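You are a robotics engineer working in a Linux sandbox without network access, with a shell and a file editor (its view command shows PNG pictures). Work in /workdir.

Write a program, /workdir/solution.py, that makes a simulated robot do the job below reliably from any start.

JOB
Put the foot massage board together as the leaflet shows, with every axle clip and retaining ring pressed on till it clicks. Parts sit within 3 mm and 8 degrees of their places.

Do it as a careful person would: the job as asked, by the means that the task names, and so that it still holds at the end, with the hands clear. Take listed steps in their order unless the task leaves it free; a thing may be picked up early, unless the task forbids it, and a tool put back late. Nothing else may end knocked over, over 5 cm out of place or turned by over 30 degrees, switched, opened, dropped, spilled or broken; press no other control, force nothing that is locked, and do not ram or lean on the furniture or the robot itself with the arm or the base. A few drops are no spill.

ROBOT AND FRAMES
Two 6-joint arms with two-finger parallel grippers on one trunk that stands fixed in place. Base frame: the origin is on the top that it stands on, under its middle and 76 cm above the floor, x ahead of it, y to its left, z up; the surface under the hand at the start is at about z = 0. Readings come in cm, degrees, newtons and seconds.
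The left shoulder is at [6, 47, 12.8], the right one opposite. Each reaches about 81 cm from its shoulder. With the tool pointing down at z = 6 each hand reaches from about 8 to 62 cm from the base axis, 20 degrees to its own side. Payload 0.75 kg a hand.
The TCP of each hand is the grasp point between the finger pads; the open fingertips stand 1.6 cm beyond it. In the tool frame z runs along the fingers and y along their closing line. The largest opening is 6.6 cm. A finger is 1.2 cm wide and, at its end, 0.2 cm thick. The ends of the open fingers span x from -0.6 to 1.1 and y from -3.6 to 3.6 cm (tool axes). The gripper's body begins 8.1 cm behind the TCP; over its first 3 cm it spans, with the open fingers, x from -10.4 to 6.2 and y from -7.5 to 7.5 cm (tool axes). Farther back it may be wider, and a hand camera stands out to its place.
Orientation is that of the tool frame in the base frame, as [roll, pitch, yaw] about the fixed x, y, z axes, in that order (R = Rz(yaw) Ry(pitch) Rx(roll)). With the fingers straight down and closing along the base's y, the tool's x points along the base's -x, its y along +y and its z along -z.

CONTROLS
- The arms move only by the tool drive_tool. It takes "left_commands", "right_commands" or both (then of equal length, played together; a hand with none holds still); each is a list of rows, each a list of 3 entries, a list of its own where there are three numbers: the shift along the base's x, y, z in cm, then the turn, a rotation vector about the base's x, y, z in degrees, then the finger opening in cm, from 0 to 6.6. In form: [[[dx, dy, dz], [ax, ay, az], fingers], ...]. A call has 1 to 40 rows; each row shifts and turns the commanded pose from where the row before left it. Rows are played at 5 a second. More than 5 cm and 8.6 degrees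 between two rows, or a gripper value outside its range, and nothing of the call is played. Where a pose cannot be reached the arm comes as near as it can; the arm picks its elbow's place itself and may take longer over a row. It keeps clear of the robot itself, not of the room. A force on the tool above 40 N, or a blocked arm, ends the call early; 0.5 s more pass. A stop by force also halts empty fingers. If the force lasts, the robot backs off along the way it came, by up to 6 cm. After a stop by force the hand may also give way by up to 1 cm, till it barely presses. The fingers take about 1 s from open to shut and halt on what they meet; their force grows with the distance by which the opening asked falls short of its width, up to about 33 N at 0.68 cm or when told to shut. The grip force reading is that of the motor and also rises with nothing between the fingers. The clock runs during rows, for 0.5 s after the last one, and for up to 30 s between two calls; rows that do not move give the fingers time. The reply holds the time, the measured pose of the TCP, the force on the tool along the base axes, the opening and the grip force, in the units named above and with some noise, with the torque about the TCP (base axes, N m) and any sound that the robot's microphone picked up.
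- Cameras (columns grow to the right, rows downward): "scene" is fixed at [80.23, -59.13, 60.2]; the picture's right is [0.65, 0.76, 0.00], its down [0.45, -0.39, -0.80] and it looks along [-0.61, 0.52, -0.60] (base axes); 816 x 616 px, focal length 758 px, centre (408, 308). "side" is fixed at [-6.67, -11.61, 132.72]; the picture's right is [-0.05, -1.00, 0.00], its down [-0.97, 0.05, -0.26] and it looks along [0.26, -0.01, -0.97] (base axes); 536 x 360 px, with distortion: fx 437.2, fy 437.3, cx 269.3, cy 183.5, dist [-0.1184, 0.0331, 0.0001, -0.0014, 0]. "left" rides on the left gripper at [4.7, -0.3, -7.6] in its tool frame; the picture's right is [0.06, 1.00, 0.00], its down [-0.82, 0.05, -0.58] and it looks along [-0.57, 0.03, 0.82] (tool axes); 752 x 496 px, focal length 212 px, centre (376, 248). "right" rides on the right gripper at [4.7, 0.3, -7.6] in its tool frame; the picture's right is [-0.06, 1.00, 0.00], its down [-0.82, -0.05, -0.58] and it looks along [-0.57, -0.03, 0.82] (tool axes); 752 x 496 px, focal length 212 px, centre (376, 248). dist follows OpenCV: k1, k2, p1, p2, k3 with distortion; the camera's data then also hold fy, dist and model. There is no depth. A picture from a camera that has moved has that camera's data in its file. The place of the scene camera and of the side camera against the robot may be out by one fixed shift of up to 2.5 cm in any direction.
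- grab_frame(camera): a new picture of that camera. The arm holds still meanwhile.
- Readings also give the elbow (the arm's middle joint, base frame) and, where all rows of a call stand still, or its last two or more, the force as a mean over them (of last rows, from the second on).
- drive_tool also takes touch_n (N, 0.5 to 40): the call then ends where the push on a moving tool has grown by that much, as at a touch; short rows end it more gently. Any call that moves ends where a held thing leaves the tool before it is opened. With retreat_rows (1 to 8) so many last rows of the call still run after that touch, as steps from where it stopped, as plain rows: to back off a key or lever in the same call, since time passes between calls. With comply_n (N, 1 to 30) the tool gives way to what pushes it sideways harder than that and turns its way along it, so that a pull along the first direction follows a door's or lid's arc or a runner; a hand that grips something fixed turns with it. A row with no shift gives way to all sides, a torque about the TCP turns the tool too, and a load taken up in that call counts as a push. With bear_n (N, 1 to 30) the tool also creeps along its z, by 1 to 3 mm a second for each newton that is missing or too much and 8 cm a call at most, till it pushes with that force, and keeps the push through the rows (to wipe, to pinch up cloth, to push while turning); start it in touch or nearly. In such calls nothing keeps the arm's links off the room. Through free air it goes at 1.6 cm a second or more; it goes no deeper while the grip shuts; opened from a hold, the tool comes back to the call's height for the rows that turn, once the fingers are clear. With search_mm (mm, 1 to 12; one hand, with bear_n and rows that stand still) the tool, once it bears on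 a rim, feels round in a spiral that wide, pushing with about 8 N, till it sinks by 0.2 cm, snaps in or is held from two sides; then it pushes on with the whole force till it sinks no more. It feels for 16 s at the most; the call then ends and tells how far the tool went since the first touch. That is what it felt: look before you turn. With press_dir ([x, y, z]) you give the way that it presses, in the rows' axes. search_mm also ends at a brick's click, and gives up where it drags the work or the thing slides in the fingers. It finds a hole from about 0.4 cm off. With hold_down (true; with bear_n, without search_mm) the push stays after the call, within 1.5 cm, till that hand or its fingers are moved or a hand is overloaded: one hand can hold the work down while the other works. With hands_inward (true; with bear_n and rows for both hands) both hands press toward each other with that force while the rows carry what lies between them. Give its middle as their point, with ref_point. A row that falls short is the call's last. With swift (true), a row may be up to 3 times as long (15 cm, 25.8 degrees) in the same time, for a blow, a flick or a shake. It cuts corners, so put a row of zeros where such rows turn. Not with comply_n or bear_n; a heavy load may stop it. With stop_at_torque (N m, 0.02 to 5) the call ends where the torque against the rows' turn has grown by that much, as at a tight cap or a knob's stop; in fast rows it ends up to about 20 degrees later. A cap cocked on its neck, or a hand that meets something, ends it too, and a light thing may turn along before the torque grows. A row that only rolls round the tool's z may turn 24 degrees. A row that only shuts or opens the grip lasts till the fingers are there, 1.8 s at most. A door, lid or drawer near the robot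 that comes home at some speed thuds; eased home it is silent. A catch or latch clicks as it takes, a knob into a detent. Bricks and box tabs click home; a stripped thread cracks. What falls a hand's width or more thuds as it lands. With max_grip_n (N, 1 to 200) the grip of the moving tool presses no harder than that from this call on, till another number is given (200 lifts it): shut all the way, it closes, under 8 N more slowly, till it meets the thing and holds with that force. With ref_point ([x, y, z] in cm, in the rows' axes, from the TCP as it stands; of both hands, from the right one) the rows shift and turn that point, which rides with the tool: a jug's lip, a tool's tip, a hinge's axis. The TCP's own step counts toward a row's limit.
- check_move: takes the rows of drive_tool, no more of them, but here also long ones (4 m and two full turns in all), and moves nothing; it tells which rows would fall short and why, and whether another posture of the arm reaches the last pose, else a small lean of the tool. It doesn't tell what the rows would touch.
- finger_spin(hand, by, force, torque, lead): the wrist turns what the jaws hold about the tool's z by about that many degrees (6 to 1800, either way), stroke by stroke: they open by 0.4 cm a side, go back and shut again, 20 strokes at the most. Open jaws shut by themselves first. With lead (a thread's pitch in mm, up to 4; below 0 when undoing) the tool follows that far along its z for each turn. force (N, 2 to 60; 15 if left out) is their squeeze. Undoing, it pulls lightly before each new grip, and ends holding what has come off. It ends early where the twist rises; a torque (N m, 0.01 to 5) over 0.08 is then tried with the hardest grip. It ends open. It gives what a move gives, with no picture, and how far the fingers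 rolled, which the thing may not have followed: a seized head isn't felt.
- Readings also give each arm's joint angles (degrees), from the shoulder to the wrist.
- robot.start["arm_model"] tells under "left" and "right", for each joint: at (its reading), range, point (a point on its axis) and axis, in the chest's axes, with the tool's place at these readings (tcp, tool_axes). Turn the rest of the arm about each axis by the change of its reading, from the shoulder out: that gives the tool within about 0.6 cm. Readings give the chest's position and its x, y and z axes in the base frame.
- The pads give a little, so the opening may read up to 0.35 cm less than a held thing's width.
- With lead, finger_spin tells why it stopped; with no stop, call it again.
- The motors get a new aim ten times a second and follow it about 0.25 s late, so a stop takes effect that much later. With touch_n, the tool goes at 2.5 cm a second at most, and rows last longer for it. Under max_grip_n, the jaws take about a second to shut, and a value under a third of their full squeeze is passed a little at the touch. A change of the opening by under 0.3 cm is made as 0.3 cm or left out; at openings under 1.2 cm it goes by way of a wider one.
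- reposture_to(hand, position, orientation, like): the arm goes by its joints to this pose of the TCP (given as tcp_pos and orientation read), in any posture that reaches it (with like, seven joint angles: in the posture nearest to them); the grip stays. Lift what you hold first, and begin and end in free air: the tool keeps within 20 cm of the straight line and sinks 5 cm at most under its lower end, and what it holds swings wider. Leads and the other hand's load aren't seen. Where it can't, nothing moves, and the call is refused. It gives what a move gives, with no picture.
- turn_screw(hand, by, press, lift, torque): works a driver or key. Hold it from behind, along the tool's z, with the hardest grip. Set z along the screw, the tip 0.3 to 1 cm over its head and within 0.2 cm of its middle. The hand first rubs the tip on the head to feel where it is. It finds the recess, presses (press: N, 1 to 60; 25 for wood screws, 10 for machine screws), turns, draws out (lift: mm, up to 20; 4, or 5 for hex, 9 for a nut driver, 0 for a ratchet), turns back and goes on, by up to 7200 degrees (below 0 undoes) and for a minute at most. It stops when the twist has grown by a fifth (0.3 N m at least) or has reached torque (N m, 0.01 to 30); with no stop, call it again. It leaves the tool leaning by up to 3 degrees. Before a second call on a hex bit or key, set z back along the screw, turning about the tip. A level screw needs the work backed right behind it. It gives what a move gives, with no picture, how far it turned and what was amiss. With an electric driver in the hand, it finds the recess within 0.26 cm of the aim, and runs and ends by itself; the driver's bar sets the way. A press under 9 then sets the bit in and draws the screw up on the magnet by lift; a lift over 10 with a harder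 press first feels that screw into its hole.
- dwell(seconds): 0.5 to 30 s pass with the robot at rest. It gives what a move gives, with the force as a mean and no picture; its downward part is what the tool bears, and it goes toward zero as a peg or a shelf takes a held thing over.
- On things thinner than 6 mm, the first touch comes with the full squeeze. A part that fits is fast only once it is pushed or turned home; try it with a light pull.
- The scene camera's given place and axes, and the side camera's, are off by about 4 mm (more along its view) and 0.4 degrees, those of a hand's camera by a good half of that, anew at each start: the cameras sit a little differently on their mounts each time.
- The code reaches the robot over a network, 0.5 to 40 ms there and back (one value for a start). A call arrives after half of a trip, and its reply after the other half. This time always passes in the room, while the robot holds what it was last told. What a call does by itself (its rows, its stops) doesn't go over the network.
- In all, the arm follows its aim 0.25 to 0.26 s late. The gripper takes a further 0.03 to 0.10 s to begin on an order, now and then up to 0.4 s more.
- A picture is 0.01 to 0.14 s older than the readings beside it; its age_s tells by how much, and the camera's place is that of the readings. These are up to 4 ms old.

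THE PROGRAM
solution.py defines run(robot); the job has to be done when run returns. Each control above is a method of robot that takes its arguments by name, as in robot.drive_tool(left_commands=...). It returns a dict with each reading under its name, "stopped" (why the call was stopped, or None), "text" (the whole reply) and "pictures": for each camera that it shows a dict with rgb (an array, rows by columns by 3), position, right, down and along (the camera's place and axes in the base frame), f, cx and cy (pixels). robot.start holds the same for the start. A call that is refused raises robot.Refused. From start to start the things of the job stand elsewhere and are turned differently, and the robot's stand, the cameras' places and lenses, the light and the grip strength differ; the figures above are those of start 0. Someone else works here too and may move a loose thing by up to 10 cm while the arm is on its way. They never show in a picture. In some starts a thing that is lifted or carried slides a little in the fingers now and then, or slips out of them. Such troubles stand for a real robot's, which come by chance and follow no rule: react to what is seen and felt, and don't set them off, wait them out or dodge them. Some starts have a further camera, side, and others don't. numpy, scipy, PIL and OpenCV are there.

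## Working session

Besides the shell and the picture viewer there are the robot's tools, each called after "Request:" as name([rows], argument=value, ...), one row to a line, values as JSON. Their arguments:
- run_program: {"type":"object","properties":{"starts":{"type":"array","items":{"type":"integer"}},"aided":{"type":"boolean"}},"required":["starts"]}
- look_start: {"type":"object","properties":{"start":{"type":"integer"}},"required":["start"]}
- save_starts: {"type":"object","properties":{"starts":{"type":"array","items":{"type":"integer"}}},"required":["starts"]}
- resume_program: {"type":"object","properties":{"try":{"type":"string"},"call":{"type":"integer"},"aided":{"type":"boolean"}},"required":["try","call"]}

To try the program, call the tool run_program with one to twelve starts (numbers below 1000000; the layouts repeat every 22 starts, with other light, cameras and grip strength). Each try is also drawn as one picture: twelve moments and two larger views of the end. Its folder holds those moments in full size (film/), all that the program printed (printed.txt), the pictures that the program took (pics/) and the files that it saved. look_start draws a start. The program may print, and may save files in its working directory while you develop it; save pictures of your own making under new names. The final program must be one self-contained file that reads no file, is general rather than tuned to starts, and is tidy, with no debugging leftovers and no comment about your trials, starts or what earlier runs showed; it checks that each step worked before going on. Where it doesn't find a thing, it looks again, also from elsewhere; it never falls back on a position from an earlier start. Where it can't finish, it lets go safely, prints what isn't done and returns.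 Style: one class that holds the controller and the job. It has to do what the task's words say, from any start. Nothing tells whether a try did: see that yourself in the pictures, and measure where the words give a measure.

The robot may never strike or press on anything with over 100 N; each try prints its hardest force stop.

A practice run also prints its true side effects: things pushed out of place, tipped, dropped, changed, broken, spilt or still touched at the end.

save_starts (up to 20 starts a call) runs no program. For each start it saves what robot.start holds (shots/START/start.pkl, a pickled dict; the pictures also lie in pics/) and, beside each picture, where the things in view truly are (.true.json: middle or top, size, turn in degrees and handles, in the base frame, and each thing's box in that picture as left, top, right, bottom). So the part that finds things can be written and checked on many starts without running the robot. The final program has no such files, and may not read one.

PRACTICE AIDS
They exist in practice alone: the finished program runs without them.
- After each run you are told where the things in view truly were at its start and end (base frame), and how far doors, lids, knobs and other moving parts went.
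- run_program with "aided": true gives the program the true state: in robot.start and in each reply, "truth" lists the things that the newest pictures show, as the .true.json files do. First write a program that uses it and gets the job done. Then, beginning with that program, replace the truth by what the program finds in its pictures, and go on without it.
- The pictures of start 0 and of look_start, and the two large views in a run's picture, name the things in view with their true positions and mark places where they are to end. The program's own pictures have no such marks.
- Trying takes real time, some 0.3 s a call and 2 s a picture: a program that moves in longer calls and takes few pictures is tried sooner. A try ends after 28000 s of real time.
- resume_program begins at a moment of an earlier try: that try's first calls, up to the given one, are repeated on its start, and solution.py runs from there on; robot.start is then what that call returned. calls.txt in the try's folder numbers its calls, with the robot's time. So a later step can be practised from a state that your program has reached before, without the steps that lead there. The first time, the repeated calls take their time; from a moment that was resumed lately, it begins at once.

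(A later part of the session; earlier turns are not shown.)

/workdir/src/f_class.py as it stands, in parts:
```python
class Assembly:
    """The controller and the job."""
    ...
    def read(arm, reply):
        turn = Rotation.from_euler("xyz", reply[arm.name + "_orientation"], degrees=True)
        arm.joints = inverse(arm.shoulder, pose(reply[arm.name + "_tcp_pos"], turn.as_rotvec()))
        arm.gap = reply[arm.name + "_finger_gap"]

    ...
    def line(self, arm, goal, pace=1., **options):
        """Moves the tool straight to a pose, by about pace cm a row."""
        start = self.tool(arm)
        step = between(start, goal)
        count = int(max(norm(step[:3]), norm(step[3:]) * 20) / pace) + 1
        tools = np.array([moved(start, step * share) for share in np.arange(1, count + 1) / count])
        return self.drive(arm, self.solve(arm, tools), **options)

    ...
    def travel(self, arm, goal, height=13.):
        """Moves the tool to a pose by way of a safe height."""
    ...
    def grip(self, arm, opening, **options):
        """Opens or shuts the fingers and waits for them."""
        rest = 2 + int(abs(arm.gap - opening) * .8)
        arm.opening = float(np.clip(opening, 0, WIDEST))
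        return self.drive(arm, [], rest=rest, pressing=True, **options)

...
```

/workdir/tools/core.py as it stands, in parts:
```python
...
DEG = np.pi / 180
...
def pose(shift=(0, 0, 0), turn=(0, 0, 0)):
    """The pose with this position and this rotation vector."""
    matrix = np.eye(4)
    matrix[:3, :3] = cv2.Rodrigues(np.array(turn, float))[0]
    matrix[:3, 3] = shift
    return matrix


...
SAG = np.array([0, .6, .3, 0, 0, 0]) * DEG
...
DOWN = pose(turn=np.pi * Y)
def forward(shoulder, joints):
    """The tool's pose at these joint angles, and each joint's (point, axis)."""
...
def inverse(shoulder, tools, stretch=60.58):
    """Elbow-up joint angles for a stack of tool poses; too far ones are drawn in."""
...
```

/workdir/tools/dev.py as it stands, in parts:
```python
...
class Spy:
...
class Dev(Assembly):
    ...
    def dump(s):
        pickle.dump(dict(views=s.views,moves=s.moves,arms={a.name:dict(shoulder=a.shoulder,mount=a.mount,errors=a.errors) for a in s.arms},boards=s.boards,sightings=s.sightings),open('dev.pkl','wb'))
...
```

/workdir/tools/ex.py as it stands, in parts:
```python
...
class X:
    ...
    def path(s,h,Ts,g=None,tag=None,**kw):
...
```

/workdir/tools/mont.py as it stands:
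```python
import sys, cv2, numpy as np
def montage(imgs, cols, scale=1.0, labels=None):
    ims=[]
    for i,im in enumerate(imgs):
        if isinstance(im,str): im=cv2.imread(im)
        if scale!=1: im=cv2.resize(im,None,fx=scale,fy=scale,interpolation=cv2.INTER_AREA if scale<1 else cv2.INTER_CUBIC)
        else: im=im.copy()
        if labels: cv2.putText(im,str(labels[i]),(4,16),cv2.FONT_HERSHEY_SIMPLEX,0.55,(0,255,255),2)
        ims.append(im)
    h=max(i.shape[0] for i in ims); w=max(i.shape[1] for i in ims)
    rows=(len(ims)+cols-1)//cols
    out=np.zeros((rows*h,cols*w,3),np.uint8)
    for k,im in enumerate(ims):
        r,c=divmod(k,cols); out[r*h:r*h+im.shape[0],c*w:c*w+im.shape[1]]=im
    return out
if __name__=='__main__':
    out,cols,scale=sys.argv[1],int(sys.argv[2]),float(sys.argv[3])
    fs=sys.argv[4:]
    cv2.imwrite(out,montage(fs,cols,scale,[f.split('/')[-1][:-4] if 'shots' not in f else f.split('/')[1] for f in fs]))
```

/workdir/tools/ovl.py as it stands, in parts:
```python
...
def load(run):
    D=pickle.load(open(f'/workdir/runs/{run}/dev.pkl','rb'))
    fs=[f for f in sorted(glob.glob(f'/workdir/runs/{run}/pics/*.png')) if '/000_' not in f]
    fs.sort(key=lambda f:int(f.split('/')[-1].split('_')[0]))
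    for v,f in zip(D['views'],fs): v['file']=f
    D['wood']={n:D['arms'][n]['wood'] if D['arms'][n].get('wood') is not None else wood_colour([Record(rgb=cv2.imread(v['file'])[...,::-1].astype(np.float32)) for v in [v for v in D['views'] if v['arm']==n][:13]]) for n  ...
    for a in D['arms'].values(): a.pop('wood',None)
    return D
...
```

View /tmp/a.png

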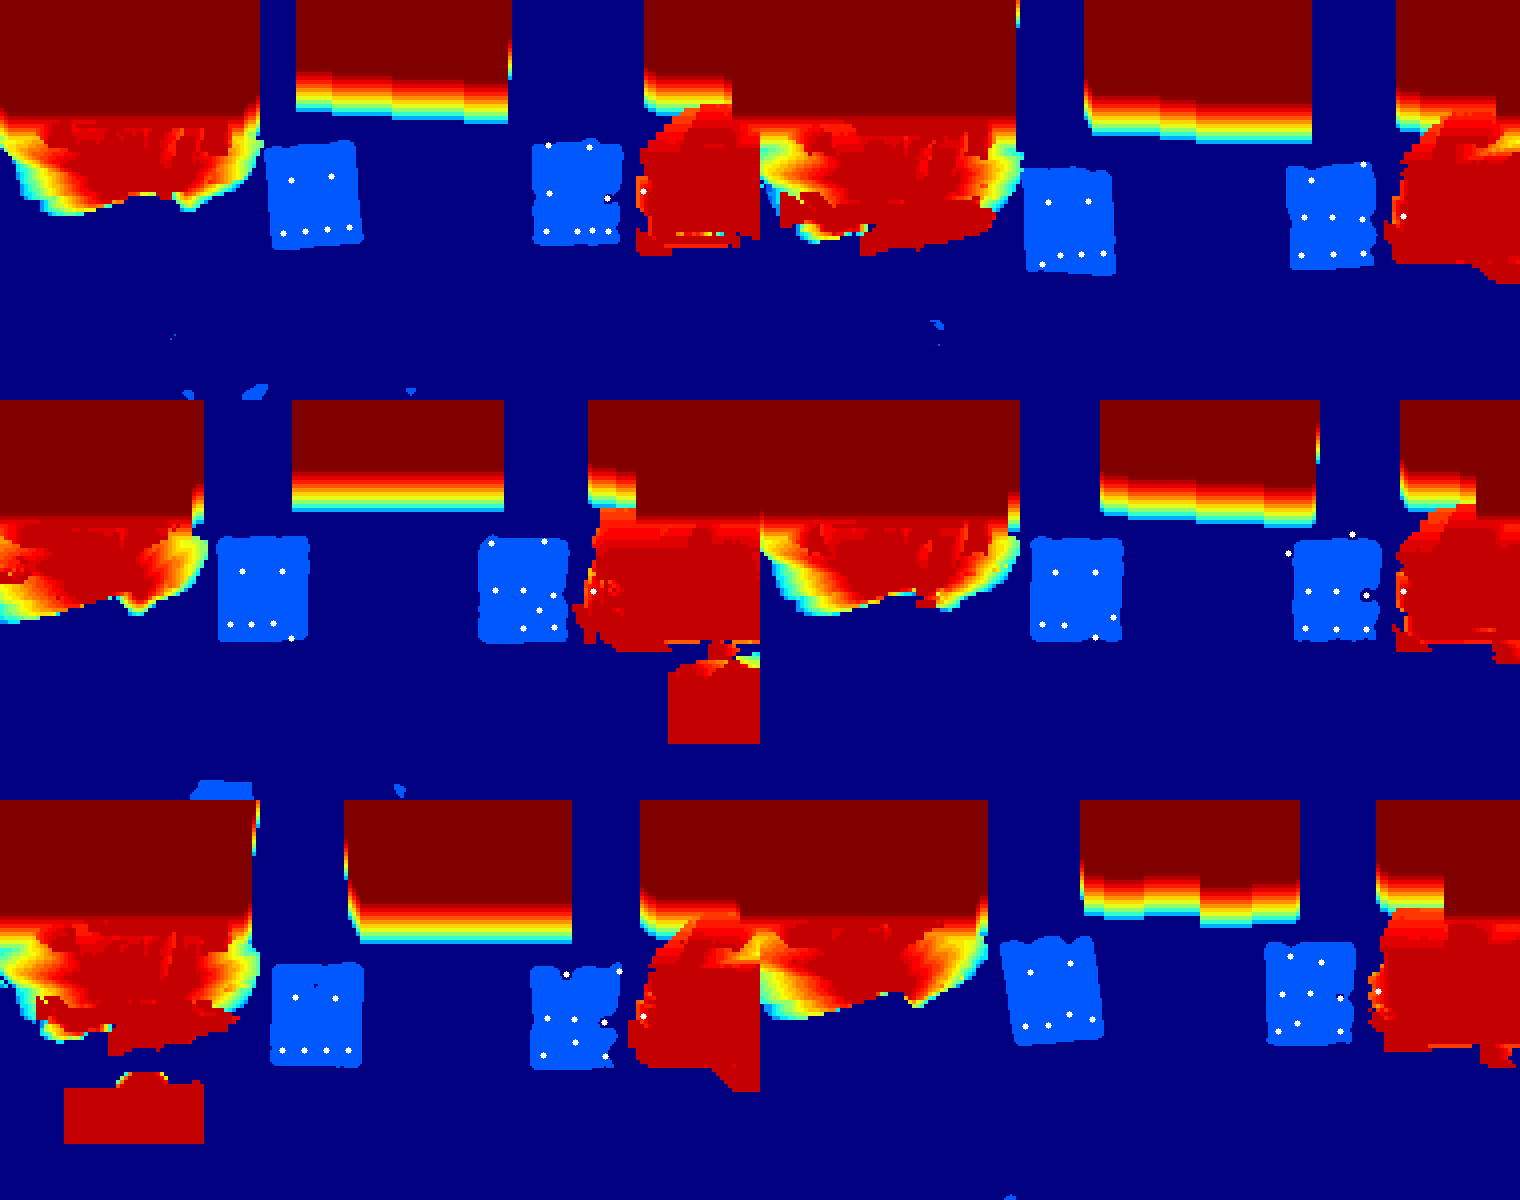

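View /tmp/b.png

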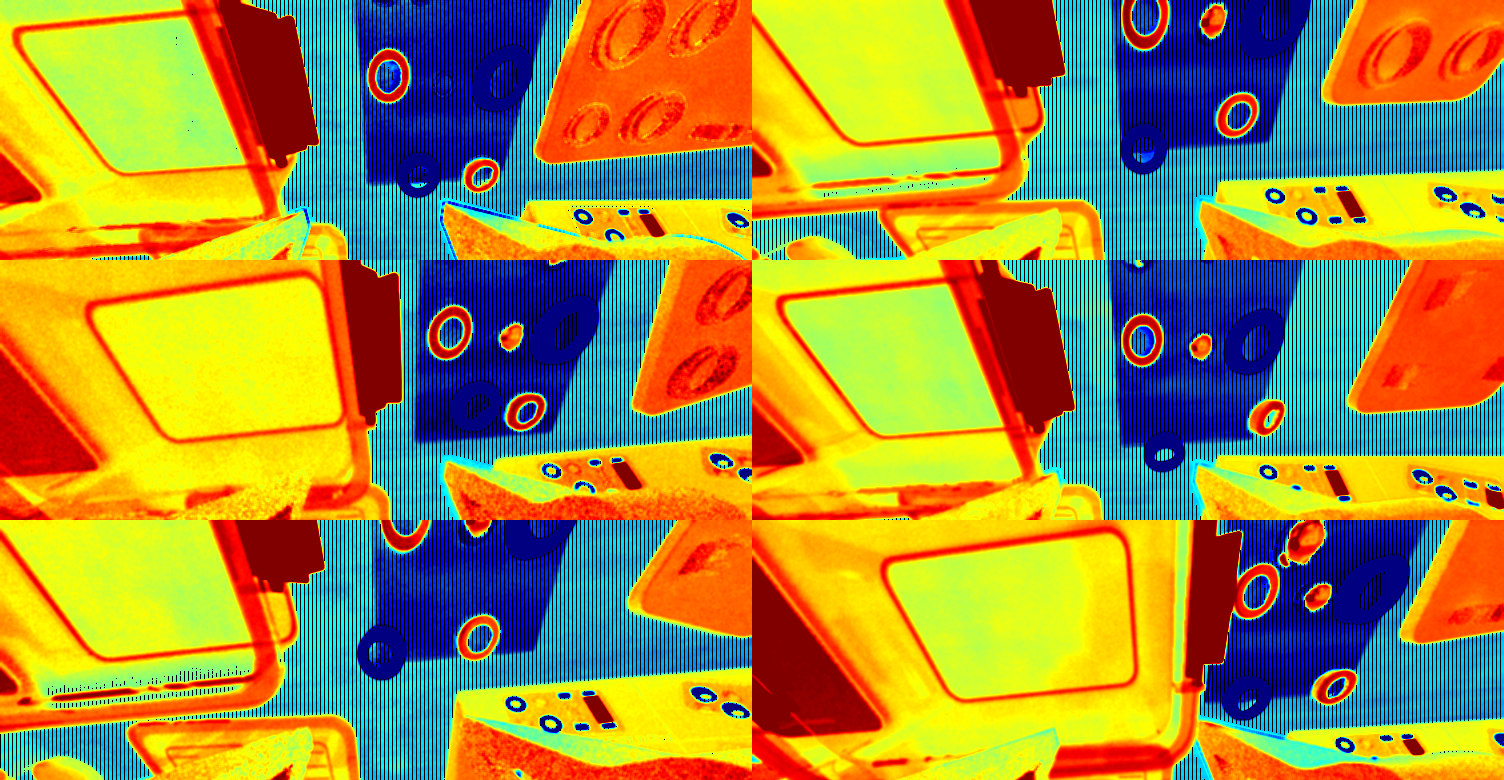

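```bash
cd /workdir && grep -v settle runs/010_start8/log.txt | cut -c1-170 | sed -n '14,140p' | grep -E "cost|off|snap|placed|truth" | head -90
```

```text
ribbed roller cost 0.06437730983784662 0.3032254382724804 0 0
    off [-0.05  0.11  0.31] F [-5.6, 10.5, -1.6] gap 3.63
  placed True (array([-0.  , -0.05,  0.  ]), 0.0, 90)
fluted roller cost 0.034781359496083235 1.2740091347487112 0 0
    off [-0.23  0.1   0.16] F [10.7, -24.5, 9.6] gap 3.64
  placed True (array([-0.09, -0.23,  0.1 ]), 0.0, 90)
axle clip cost 0.6078163985669935 3.1865220617662144 1 35
   0 off [-0.02  0.05  0.2 ] F [6.5, 8.3, 12.0] gap 2.94
     truth (array([0.  , 0.15, 0.25]), 180.0, 2)
   0.6 off [-0.01  0.05  0.18] F [5.8, 8.3, 17.4] gap 2.94
     truth (array([0.  , 0.15, 0.15]), 180.0, 2)
   [call 119] heard: snap
   1.2 off [-0.03  0.05  0.13] F [3.9, 5.9, 21.4] gap 2.94
     truth (array([0.  , 0.05, 0.15]), 180.0, 2)
   1.8 off [-0.04  0.05  0.12] F [1.7, 1.1, 26.1] gap 2.94
     truth (array([0.  , 0.05, 0.15]), 180.0, 2)
   2.3 off [-0.05  0.05  0.08] F [0.6, -0.2, 30.1] gap 2.95
     truth (array([0.  , 0.05, 0.15]), 180.0, 1)
  placed True (array([0.  , 0.05, 0.15]), 180.0, 0)
axle clip cost 0.01444813851674391 2.1887462769162114 0 0
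   0 off [-0.09  0.02  0.6 ] F [0.5, -6.4, 13.1] gap 2.94
     truth (array([-0.02,  0.05,  0.35]), 181.0, 5)
   0.6 off [-0.1  -0.    0.47] F [0.6, -3.1, 20.0] gap 2.94
     truth (array([-0.02,  0.05,  0.25]), 181.0, 5)
   [call 151] heard: snap
   1.2 off [-0.08  0.01  0.27] F [0.0, -1.5, 23.7] gap 2.96
     truth (array([-0.02,  0.05,  0.15]), 181.0, 1)
   1.8 off [-0.08  0.02  0.25] F [-1.2, -0.5, 28.8] gap 2.96
     truth (array([-0.02,  0.05,  0.15]), 181.0, 0)
   2.3 off [-0.07  0.01  0.24] F [-0.3, 2.2, 34.1] gap 2.96
     truth (array([-0.02,  0.05,  0.15]), 181.0, 0)
  placed True (array([ 0.07, -0.03,  0.15]), 181.0, 0)
axle clip cost 2.4834133196434465 4.475207994360119 1 33
   0 off [-0.06  0.05  0.3 ] F [4.1, 5.8, 8.9] gap 2.96
     truth (array([0.01, 0.02, 0.25]), 180.0, 2)
   [call 186] heard: snap
   0.6 off [-0.06  0.07  0.18] F [10.9, 9.3, 17.5] gap 2.96
     truth (array([-0.09,  0.02,  0.15]), 180.0, 1)
   1.2 off [-0.06  0.07  0.18] F [8.2, 5.9, 22.1] gap 2.96
     truth (array([-0.09,  0.02,  0.15]), 180.0, 1)
   1.8 off [-0.06  0.07  0.17] F [6.5, 4.2, 26.0] gap 2.96
     truth (array([-0.09,  0.02,  0.15]), 180.0, 1)
   2.3 off [-0.06  0.08  0.16] F [-0.1, -2.5, 30.3] gap 2.96
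     truth (array([-0.09,  0.02,  0.15]), 180.0, 1)
  placed True (array([ 0.02, -0.08,  0.15]), 180.0, 0)
large steel ball cost 0.004407646803797681 0.027830367079398104 1 0
  placed True (array([ 0.02, -0.11,  0.  ]), 40.0, 6)
large steel ball cost 0.005722020636871271 0.011901372484843274 1 0
  placed True (array([-0.09,  0.02,  0.  ]), 9.0, 40)
small steel ball cost 0.004774075322024957 0.018194801540119335 1 0
  placed True (array([ 0.1 , -0.01,  0.  ]), 34.0, 11)
small steel ball cost 0.008134544962955311 0.017398935718522662 1 0
```

```bash
cd /workdir && python - <<'E'
f=open('src/f_class.py').read()
print(f[:10])
E
cat > solution.py <<'E'
import sys; sys.path.insert(0,'/workdir/tools')
from dev import *
def run(robot):
    d=Assembly(Spy(robot)); L,R=d.arms; out=[]
    d.travel(L,pose(L.shoulder+(22,0,14),np.pi*Y),20); d.grip(R,0)
    for P,turn in (((17,-14),(0,0,0)),((17,-14),(20,0,0)),((18,-24),(0,-20,0)),((17,-8),(20,10,0))):
        T=pose(turn=np.array(turn)*DEG)@pose(turn=1.2*Z)@DOWN; T[:3,3]=(*P,4)
        d.travel(R,T,12); aim=R.joints+R.lag; cmd=forward(R.shoulder,aim-SAG)[0]
        for k in range(12):
            r=d.robot.drive_tool(right_commands=[[[0,0,-.25],[0,0,0],0]]*2+[[[0,0,0],[0,0,0],0]]*3); cmd=pose(-.5*Z)@cmd; d.read(R,r)
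            out.append((P,k,inverse(R.shoulder,cmd),R.joints,r['right_contact_force'],r['right_ft_torque']))
            if r['stopped'] or r['right_contact_force'][2]>27: break
        R.lag=inverse(R.shoulder,cmd)+SAG-R.joints; T[2,3]=8; d.line(R,T)
    pickle.dump((R.shoulder,out),open('k.pkl','wb'))
E
```

```text
class Asse
```

Request:
run_program(starts=[0], aided=true)

```text
start 0: the program ran to its end; ended at 67 s after 34 calls; force stops 2, the hardest at 48 N; side effects: none; picture: runs/012_start0/film.png
truly, at the start (base frame, cm): massage board middle [33.9, -12.8, 2.4], turned -87.0 degrees; ribbed roller middle [36.5, 10.2, 2.8], turned -84.0 degrees; fluted roller middle [35.7, 18.2, 2.8], turned -84.0 degrees; large steel ball middle [26.0, -32.8, 2.7], turned -90.0 degrees; large steel ball middle [26.0, -45.2, 2.7], turned -90.0 degrees; small steel ball middle [25.9, -39.0, 2.3], turned -90.0 degrees; small steel ball middle [26.4, -42.0, 2.3], turned 153.0 degrees; axle clip middle [25.0, 19.6, 1.8], turned 6.0 degrees; axle clip middle [25.4, 15.2, 1.8], turned 6.0 degrees; axle clip middle [25.8, 10.9, 1.8], turned 6.0 degrees; axle clip middle [26.3, 6.5, 1.8], turned 6.0 degrees; large retaining ring middle [33.5, -33.4, 1.8], turned -90.0 degrees; large retaining ring middle [42.8, -41.3, 1.8], turned 175.0 degrees; small retaining ring middle [43.2, -33.2, 1.7], turned 162.0 degrees; small retaining ring middle [32.7, -45.0, 1.7], turned -90.0 degrees; table box left latch middle [33.7, -52.7, 11.9], turned to 148.0 degrees (shut 0.0, open 150.0)
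truly, at the end (base frame, cm): massage board middle [33.9, -12.8, 2.4], turned -87.0 degrees; ribbed roller middle [36.5, 10.2, 2.8], turned -84.0 degrees; fluted roller middle [35.7, 18.2, 2.8], turned -84.0 degrees; large steel ball middle [26.0, -32.8, 2.7], turned -90.0 degrees; large steel ball middle [26.0, -45.2, 2.7], turned -90.0 degrees; small steel ball middle [25.9, -39.0, 2.3], turned -90.0 degrees; small steel ball middle [26.4, -42.0, 2.3], turned 153.0 degrees; axle clip middle [25.0, 19.6, 1.8], turned 6.0 degrees; axle clip middle [25.4, 15.2, 1.8], turned 6.0 degrees; axle clip middle [25.8, 10.9, 1.8], turned 6.0 degrees; axle clip middle [26.3, 6.5, 1.8], turned 6.0 degrees; large retaining ring middle [33.5, -33.4, 1.8], turned -90.0 degrees; large retaining ring middle [42.8, -41.3, 1.8], turned 175.0 degrees; small retaining ring middle [43.2, -33.2, 1.7], turned 162.0 degrees; small retaining ring middle [32.7, -45.0, 1.7], turned -90.0 degrees; roller board middle [32.6, 13.8, 0.7], turned -84.0 degrees
truly, parts that move: table box left latch turns from 0 (shut) to 150 (open) degrees: 148 at the start, 148 to 148 on the way, 148 at the end
```

```bash
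cd /workdir && python - <<'E'
import sys; sys.path.insert(0,'tools')
from dev import *
sh,out=pickle.load(open('runs/012_start0/k.pkl','rb'))
A=[];B=[]
for P,k,aim,q,F,M in out:
    T,h=forward(sh,q); J=np.c_[np.cross(h[:,1],T[:3,3]-h[:,0])/100,h[:,1]]
    tau=-J@np.r_[F,M]
    print(P,k,T[:3,3],F,'lag',(aim-q)/DEG,'tau',tau); A.append(aim-q); B.append(tau)
A=np.array(A);B=np.array(B)
for j in range(6): p=np.polyfit(A[:,j],B[:,j],1); print(j,p,np.std(B[:,j]-np.polyval(p,A[:,j])))
E
```

```text
(17, -14) 0 [ 16.89 -13.95   3.31] [2.2, 1.7, 4.5] lag [ 0.12  0.23  0.23  0.   -0.43 -0.19] tau [0.54 1.54 1.7  0.22 0.21 0.  ]
(17, -14) 1 [ 16.89 -13.95   2.84] [0.1, 3.2, 4.9] lag [ 0.12  0.27  0.24  0.   -0.49 -0.19] tau [-0.27  1.8   2.12 -0.18  0.39 -0.05]
(17, -14) 2 [ 16.88 -13.95   2.31] [0.6, 2.6, 4.8] lag [ 0.1   0.25  0.21  0.   -0.43 -0.2 ] tau [-0.05  1.69  1.89 -0.07  0.27 -0.03]
(17, -14) 3 [ 16.89 -13.92   1.8 ] [1.0, 3.0, 5.1] lag [ 0.1   0.19  0.26  0.   -0.44 -0.2 ] tau [ 0.01  1.86  2.14 -0.04  0.36 -0.01]
(17, -14) 4 [ 16.9  -13.9    1.68] [-0.6, -0.5, 20.2] lag [ 0.1   0.7   0.44  0.01 -1.02 -0.21] tau [-0.15  6.53  3.92 -0.09 -0.6   0.01]
(17, -14) 5 [ 16.9  -13.91   1.67] [-3.0, -5.1, 34.5] lag [ 0.1   1.51  0.44  0.03 -1.53 -0.22] tau [-0.38 10.76  5.02 -0.21 -1.78 -0.06]
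(17, -14) 0 [ 17.06 -13.95   3.74] [0.7, 3.1, 5.1] lag [-0.03  0.4   0.14  0.02 -0.56  0.03] tau [-0.19  1.81  2.43 -0.13  0.6   0.05]
(17, -14) 1 [ 17.13 -13.92   3.18] [-0.4, 2.3, 6.0] lag [ 0.01  0.21  0.28  0.24 -0.58 -0.14] tau [-0.5   1.98  2.16 -0.19  0.33  0.06]
(17, -14) 2 [ 17.13 -14.     2.66] [0.4, 0.3, 5.1] lag [ 0.07  0.27  0.19  0.26 -0.65 -0.11] tau [ 0.01  1.55  1.32 -0.04  0.1   0.04]
(17, -14) 3 [ 17.11 -14.05   2.19] [1.5, 1.8, 6.3] lag [ 0.1   0.44 -0.01  0.11 -0.53 -0.12] tau [ 0.2   2.2   2.4  -0.05  0.56  0.05]
(17, -14) 4 [ 17.12 -14.     2.03] [-1.9, -5.1, 23.6] lag [ 0.17  1.    0.07  0.02 -0.91  0.07] tau [-0.27  6.9   3.51 -0.2  -0.4   0.08]
(17, -14) 5 [ 16.96 -13.96   2.13] [-0.2, 0.3, 0.8] lag [ 0.    2.12  0.05  0.16 -1.63 -0.22] tau [-0.14  0.14  0.14 -0.08 -0.12 -0.02]
(18, -24) 0 [ 18.12 -23.76   3.74] [1.2, 1.5, 6.0] lag [ 0.12  0.11  0.19 -0.26 -0.46  0.18] tau [ 0.24  1.42  1.82  0.37 -0.05 -0.05]
(18, -24) 1 [ 18.08 -23.79   3.17] [1.2, 1.9, 5.6] lag [ 0.05  0.06  0.06 -0.19 -0.33  0.  ] tau [ 0.2   1.39  1.89  0.37  0.03 -0.06]
(18, -24) 2 [ 18.07 -23.79   2.62] [0.9, 2.0, 5.9] lag [ 0.02 -0.03  0.02 -0.13 -0.22 -0.1 ] tau [ 0.11  1.42  1.89  0.33  0.01 -0.03]
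(18, -24) 3 [ 18.1  -23.69   2.09] [-1.0, 2.7, 5.5] lag [ 0.06 -0.2   0.13 -0.08 -0.06  0.16] tau [-0.4   1.41  1.94  0.1   0.22 -0.06]
(18, -24) 4 [ 18.07 -23.72   1.69] [-3.7, 2.6, 12.7] lag [-0.03  0.11  0.04 -0.08 -0.18 -0.11] tau [-0.99  3.02  3.03  0.07  0.09 -0.03]
(18, -24) 5 [ 18.03 -23.71   1.65] [-10.6, -13.5, 35.1] lag [-0.31  0.93  0.31 -0.51 -1.3   0.11] tau [-0.61  6.44  0.33 -0.28 -3.33  0.02]
(17, -8) 0 [17.13 -8.12  3.22] [1.7, 3.5, 5.4] lag [-0.17  0.42  0.12  0.5  -0.33 -0.8 ] tau [ 0.12  2.29  2.73 -0.25  0.61  0.08]
(17, -8) 1 [17.11 -8.08  2.72] [0.2, 2.3, 5.0] lag [-0.17  0.41  0.09  0.29 -0.25 -0.6 ] tau [-0.3   2.    1.98 -0.32  0.23  0.04]
(17, -8) 2 [17.12 -8.05  2.23] [1.5, 1.9, 5.3] lag [-0.18  0.38  0.16  0.32 -0.28 -0.65] tau [ 0.24  2.15  2.12 -0.17  0.36  0.05]
(17, -8) 3 [17.13 -8.07  1.98] [0.4, -4.5, 16.1] lag [-0.14  0.72  0.27  0.59 -0.72 -0.86] tau [ 0.4   5.48  2.31 -0.12 -0.73  0.09]
(17, -8) 4 [17.15 -8.09  1.97] [1.2, -10.6, 26.6] lag [ 0.    1.45  0.29  0.65 -1.29 -1.04] tau [ 1.33  8.83  2.85 -0.01 -1.47  0.06]
(17, -8) 5 [17.15 -8.11  1.99] [0.5, -0.9, 3.7] lag [ 0.17  2.26  0.21  0.5  -1.81 -0.99] tau [0.26 1.51 0.86 0.07 0.15 0.09]
0 [27.27 -0.03] 0.4393531645095181
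1 [95.33  2.19] 2.4744322773819483
2 [162.54   1.66] 0.9692047783738824
3 [-12.48  -0.02] 0.18413704721795868
4 [59.89  0.55] 0.7233709881477616
5 [-4.79 -0.01] 0.041893493347001654
```

```bash
cd /workdir && python - <<'E'
import sys; sys.path.insert(0,'tools')
from ovl import *
D=load('010_start8'); ims=[];lab=[]
for k,v in enumerate(D['views']):
    t=v.get('tag')
    if isinstance(t,str) and (t.startswith('done') and ('ball' in t or 'ring' in t or k<45 and 'clip' in t) or t.startswith('held') and k in range(50,80)):
        ims.append(cv2.imread(v['file'])[:330,150:600]); lab.append(f'{k} {t}')
print(lab)
cv2.imwrite('/tmp/a.png',montage(ims[:16],4,.85,lab))
E
```

```text
['31 done axle clip', '41 done axle clip', '53 held large steel ball', '56 done large steel ball', '58 held large steel ball', '61 done large steel ball', '63 held small steel ball', '66 done small steel ball', '68 held small steel ball', '71 done small steel ball', '73 held large retaining ring', '81 done large retaining ring', '90 done large retaining ring', '100 done small retaining ring', '110 done small retaining ring']
```

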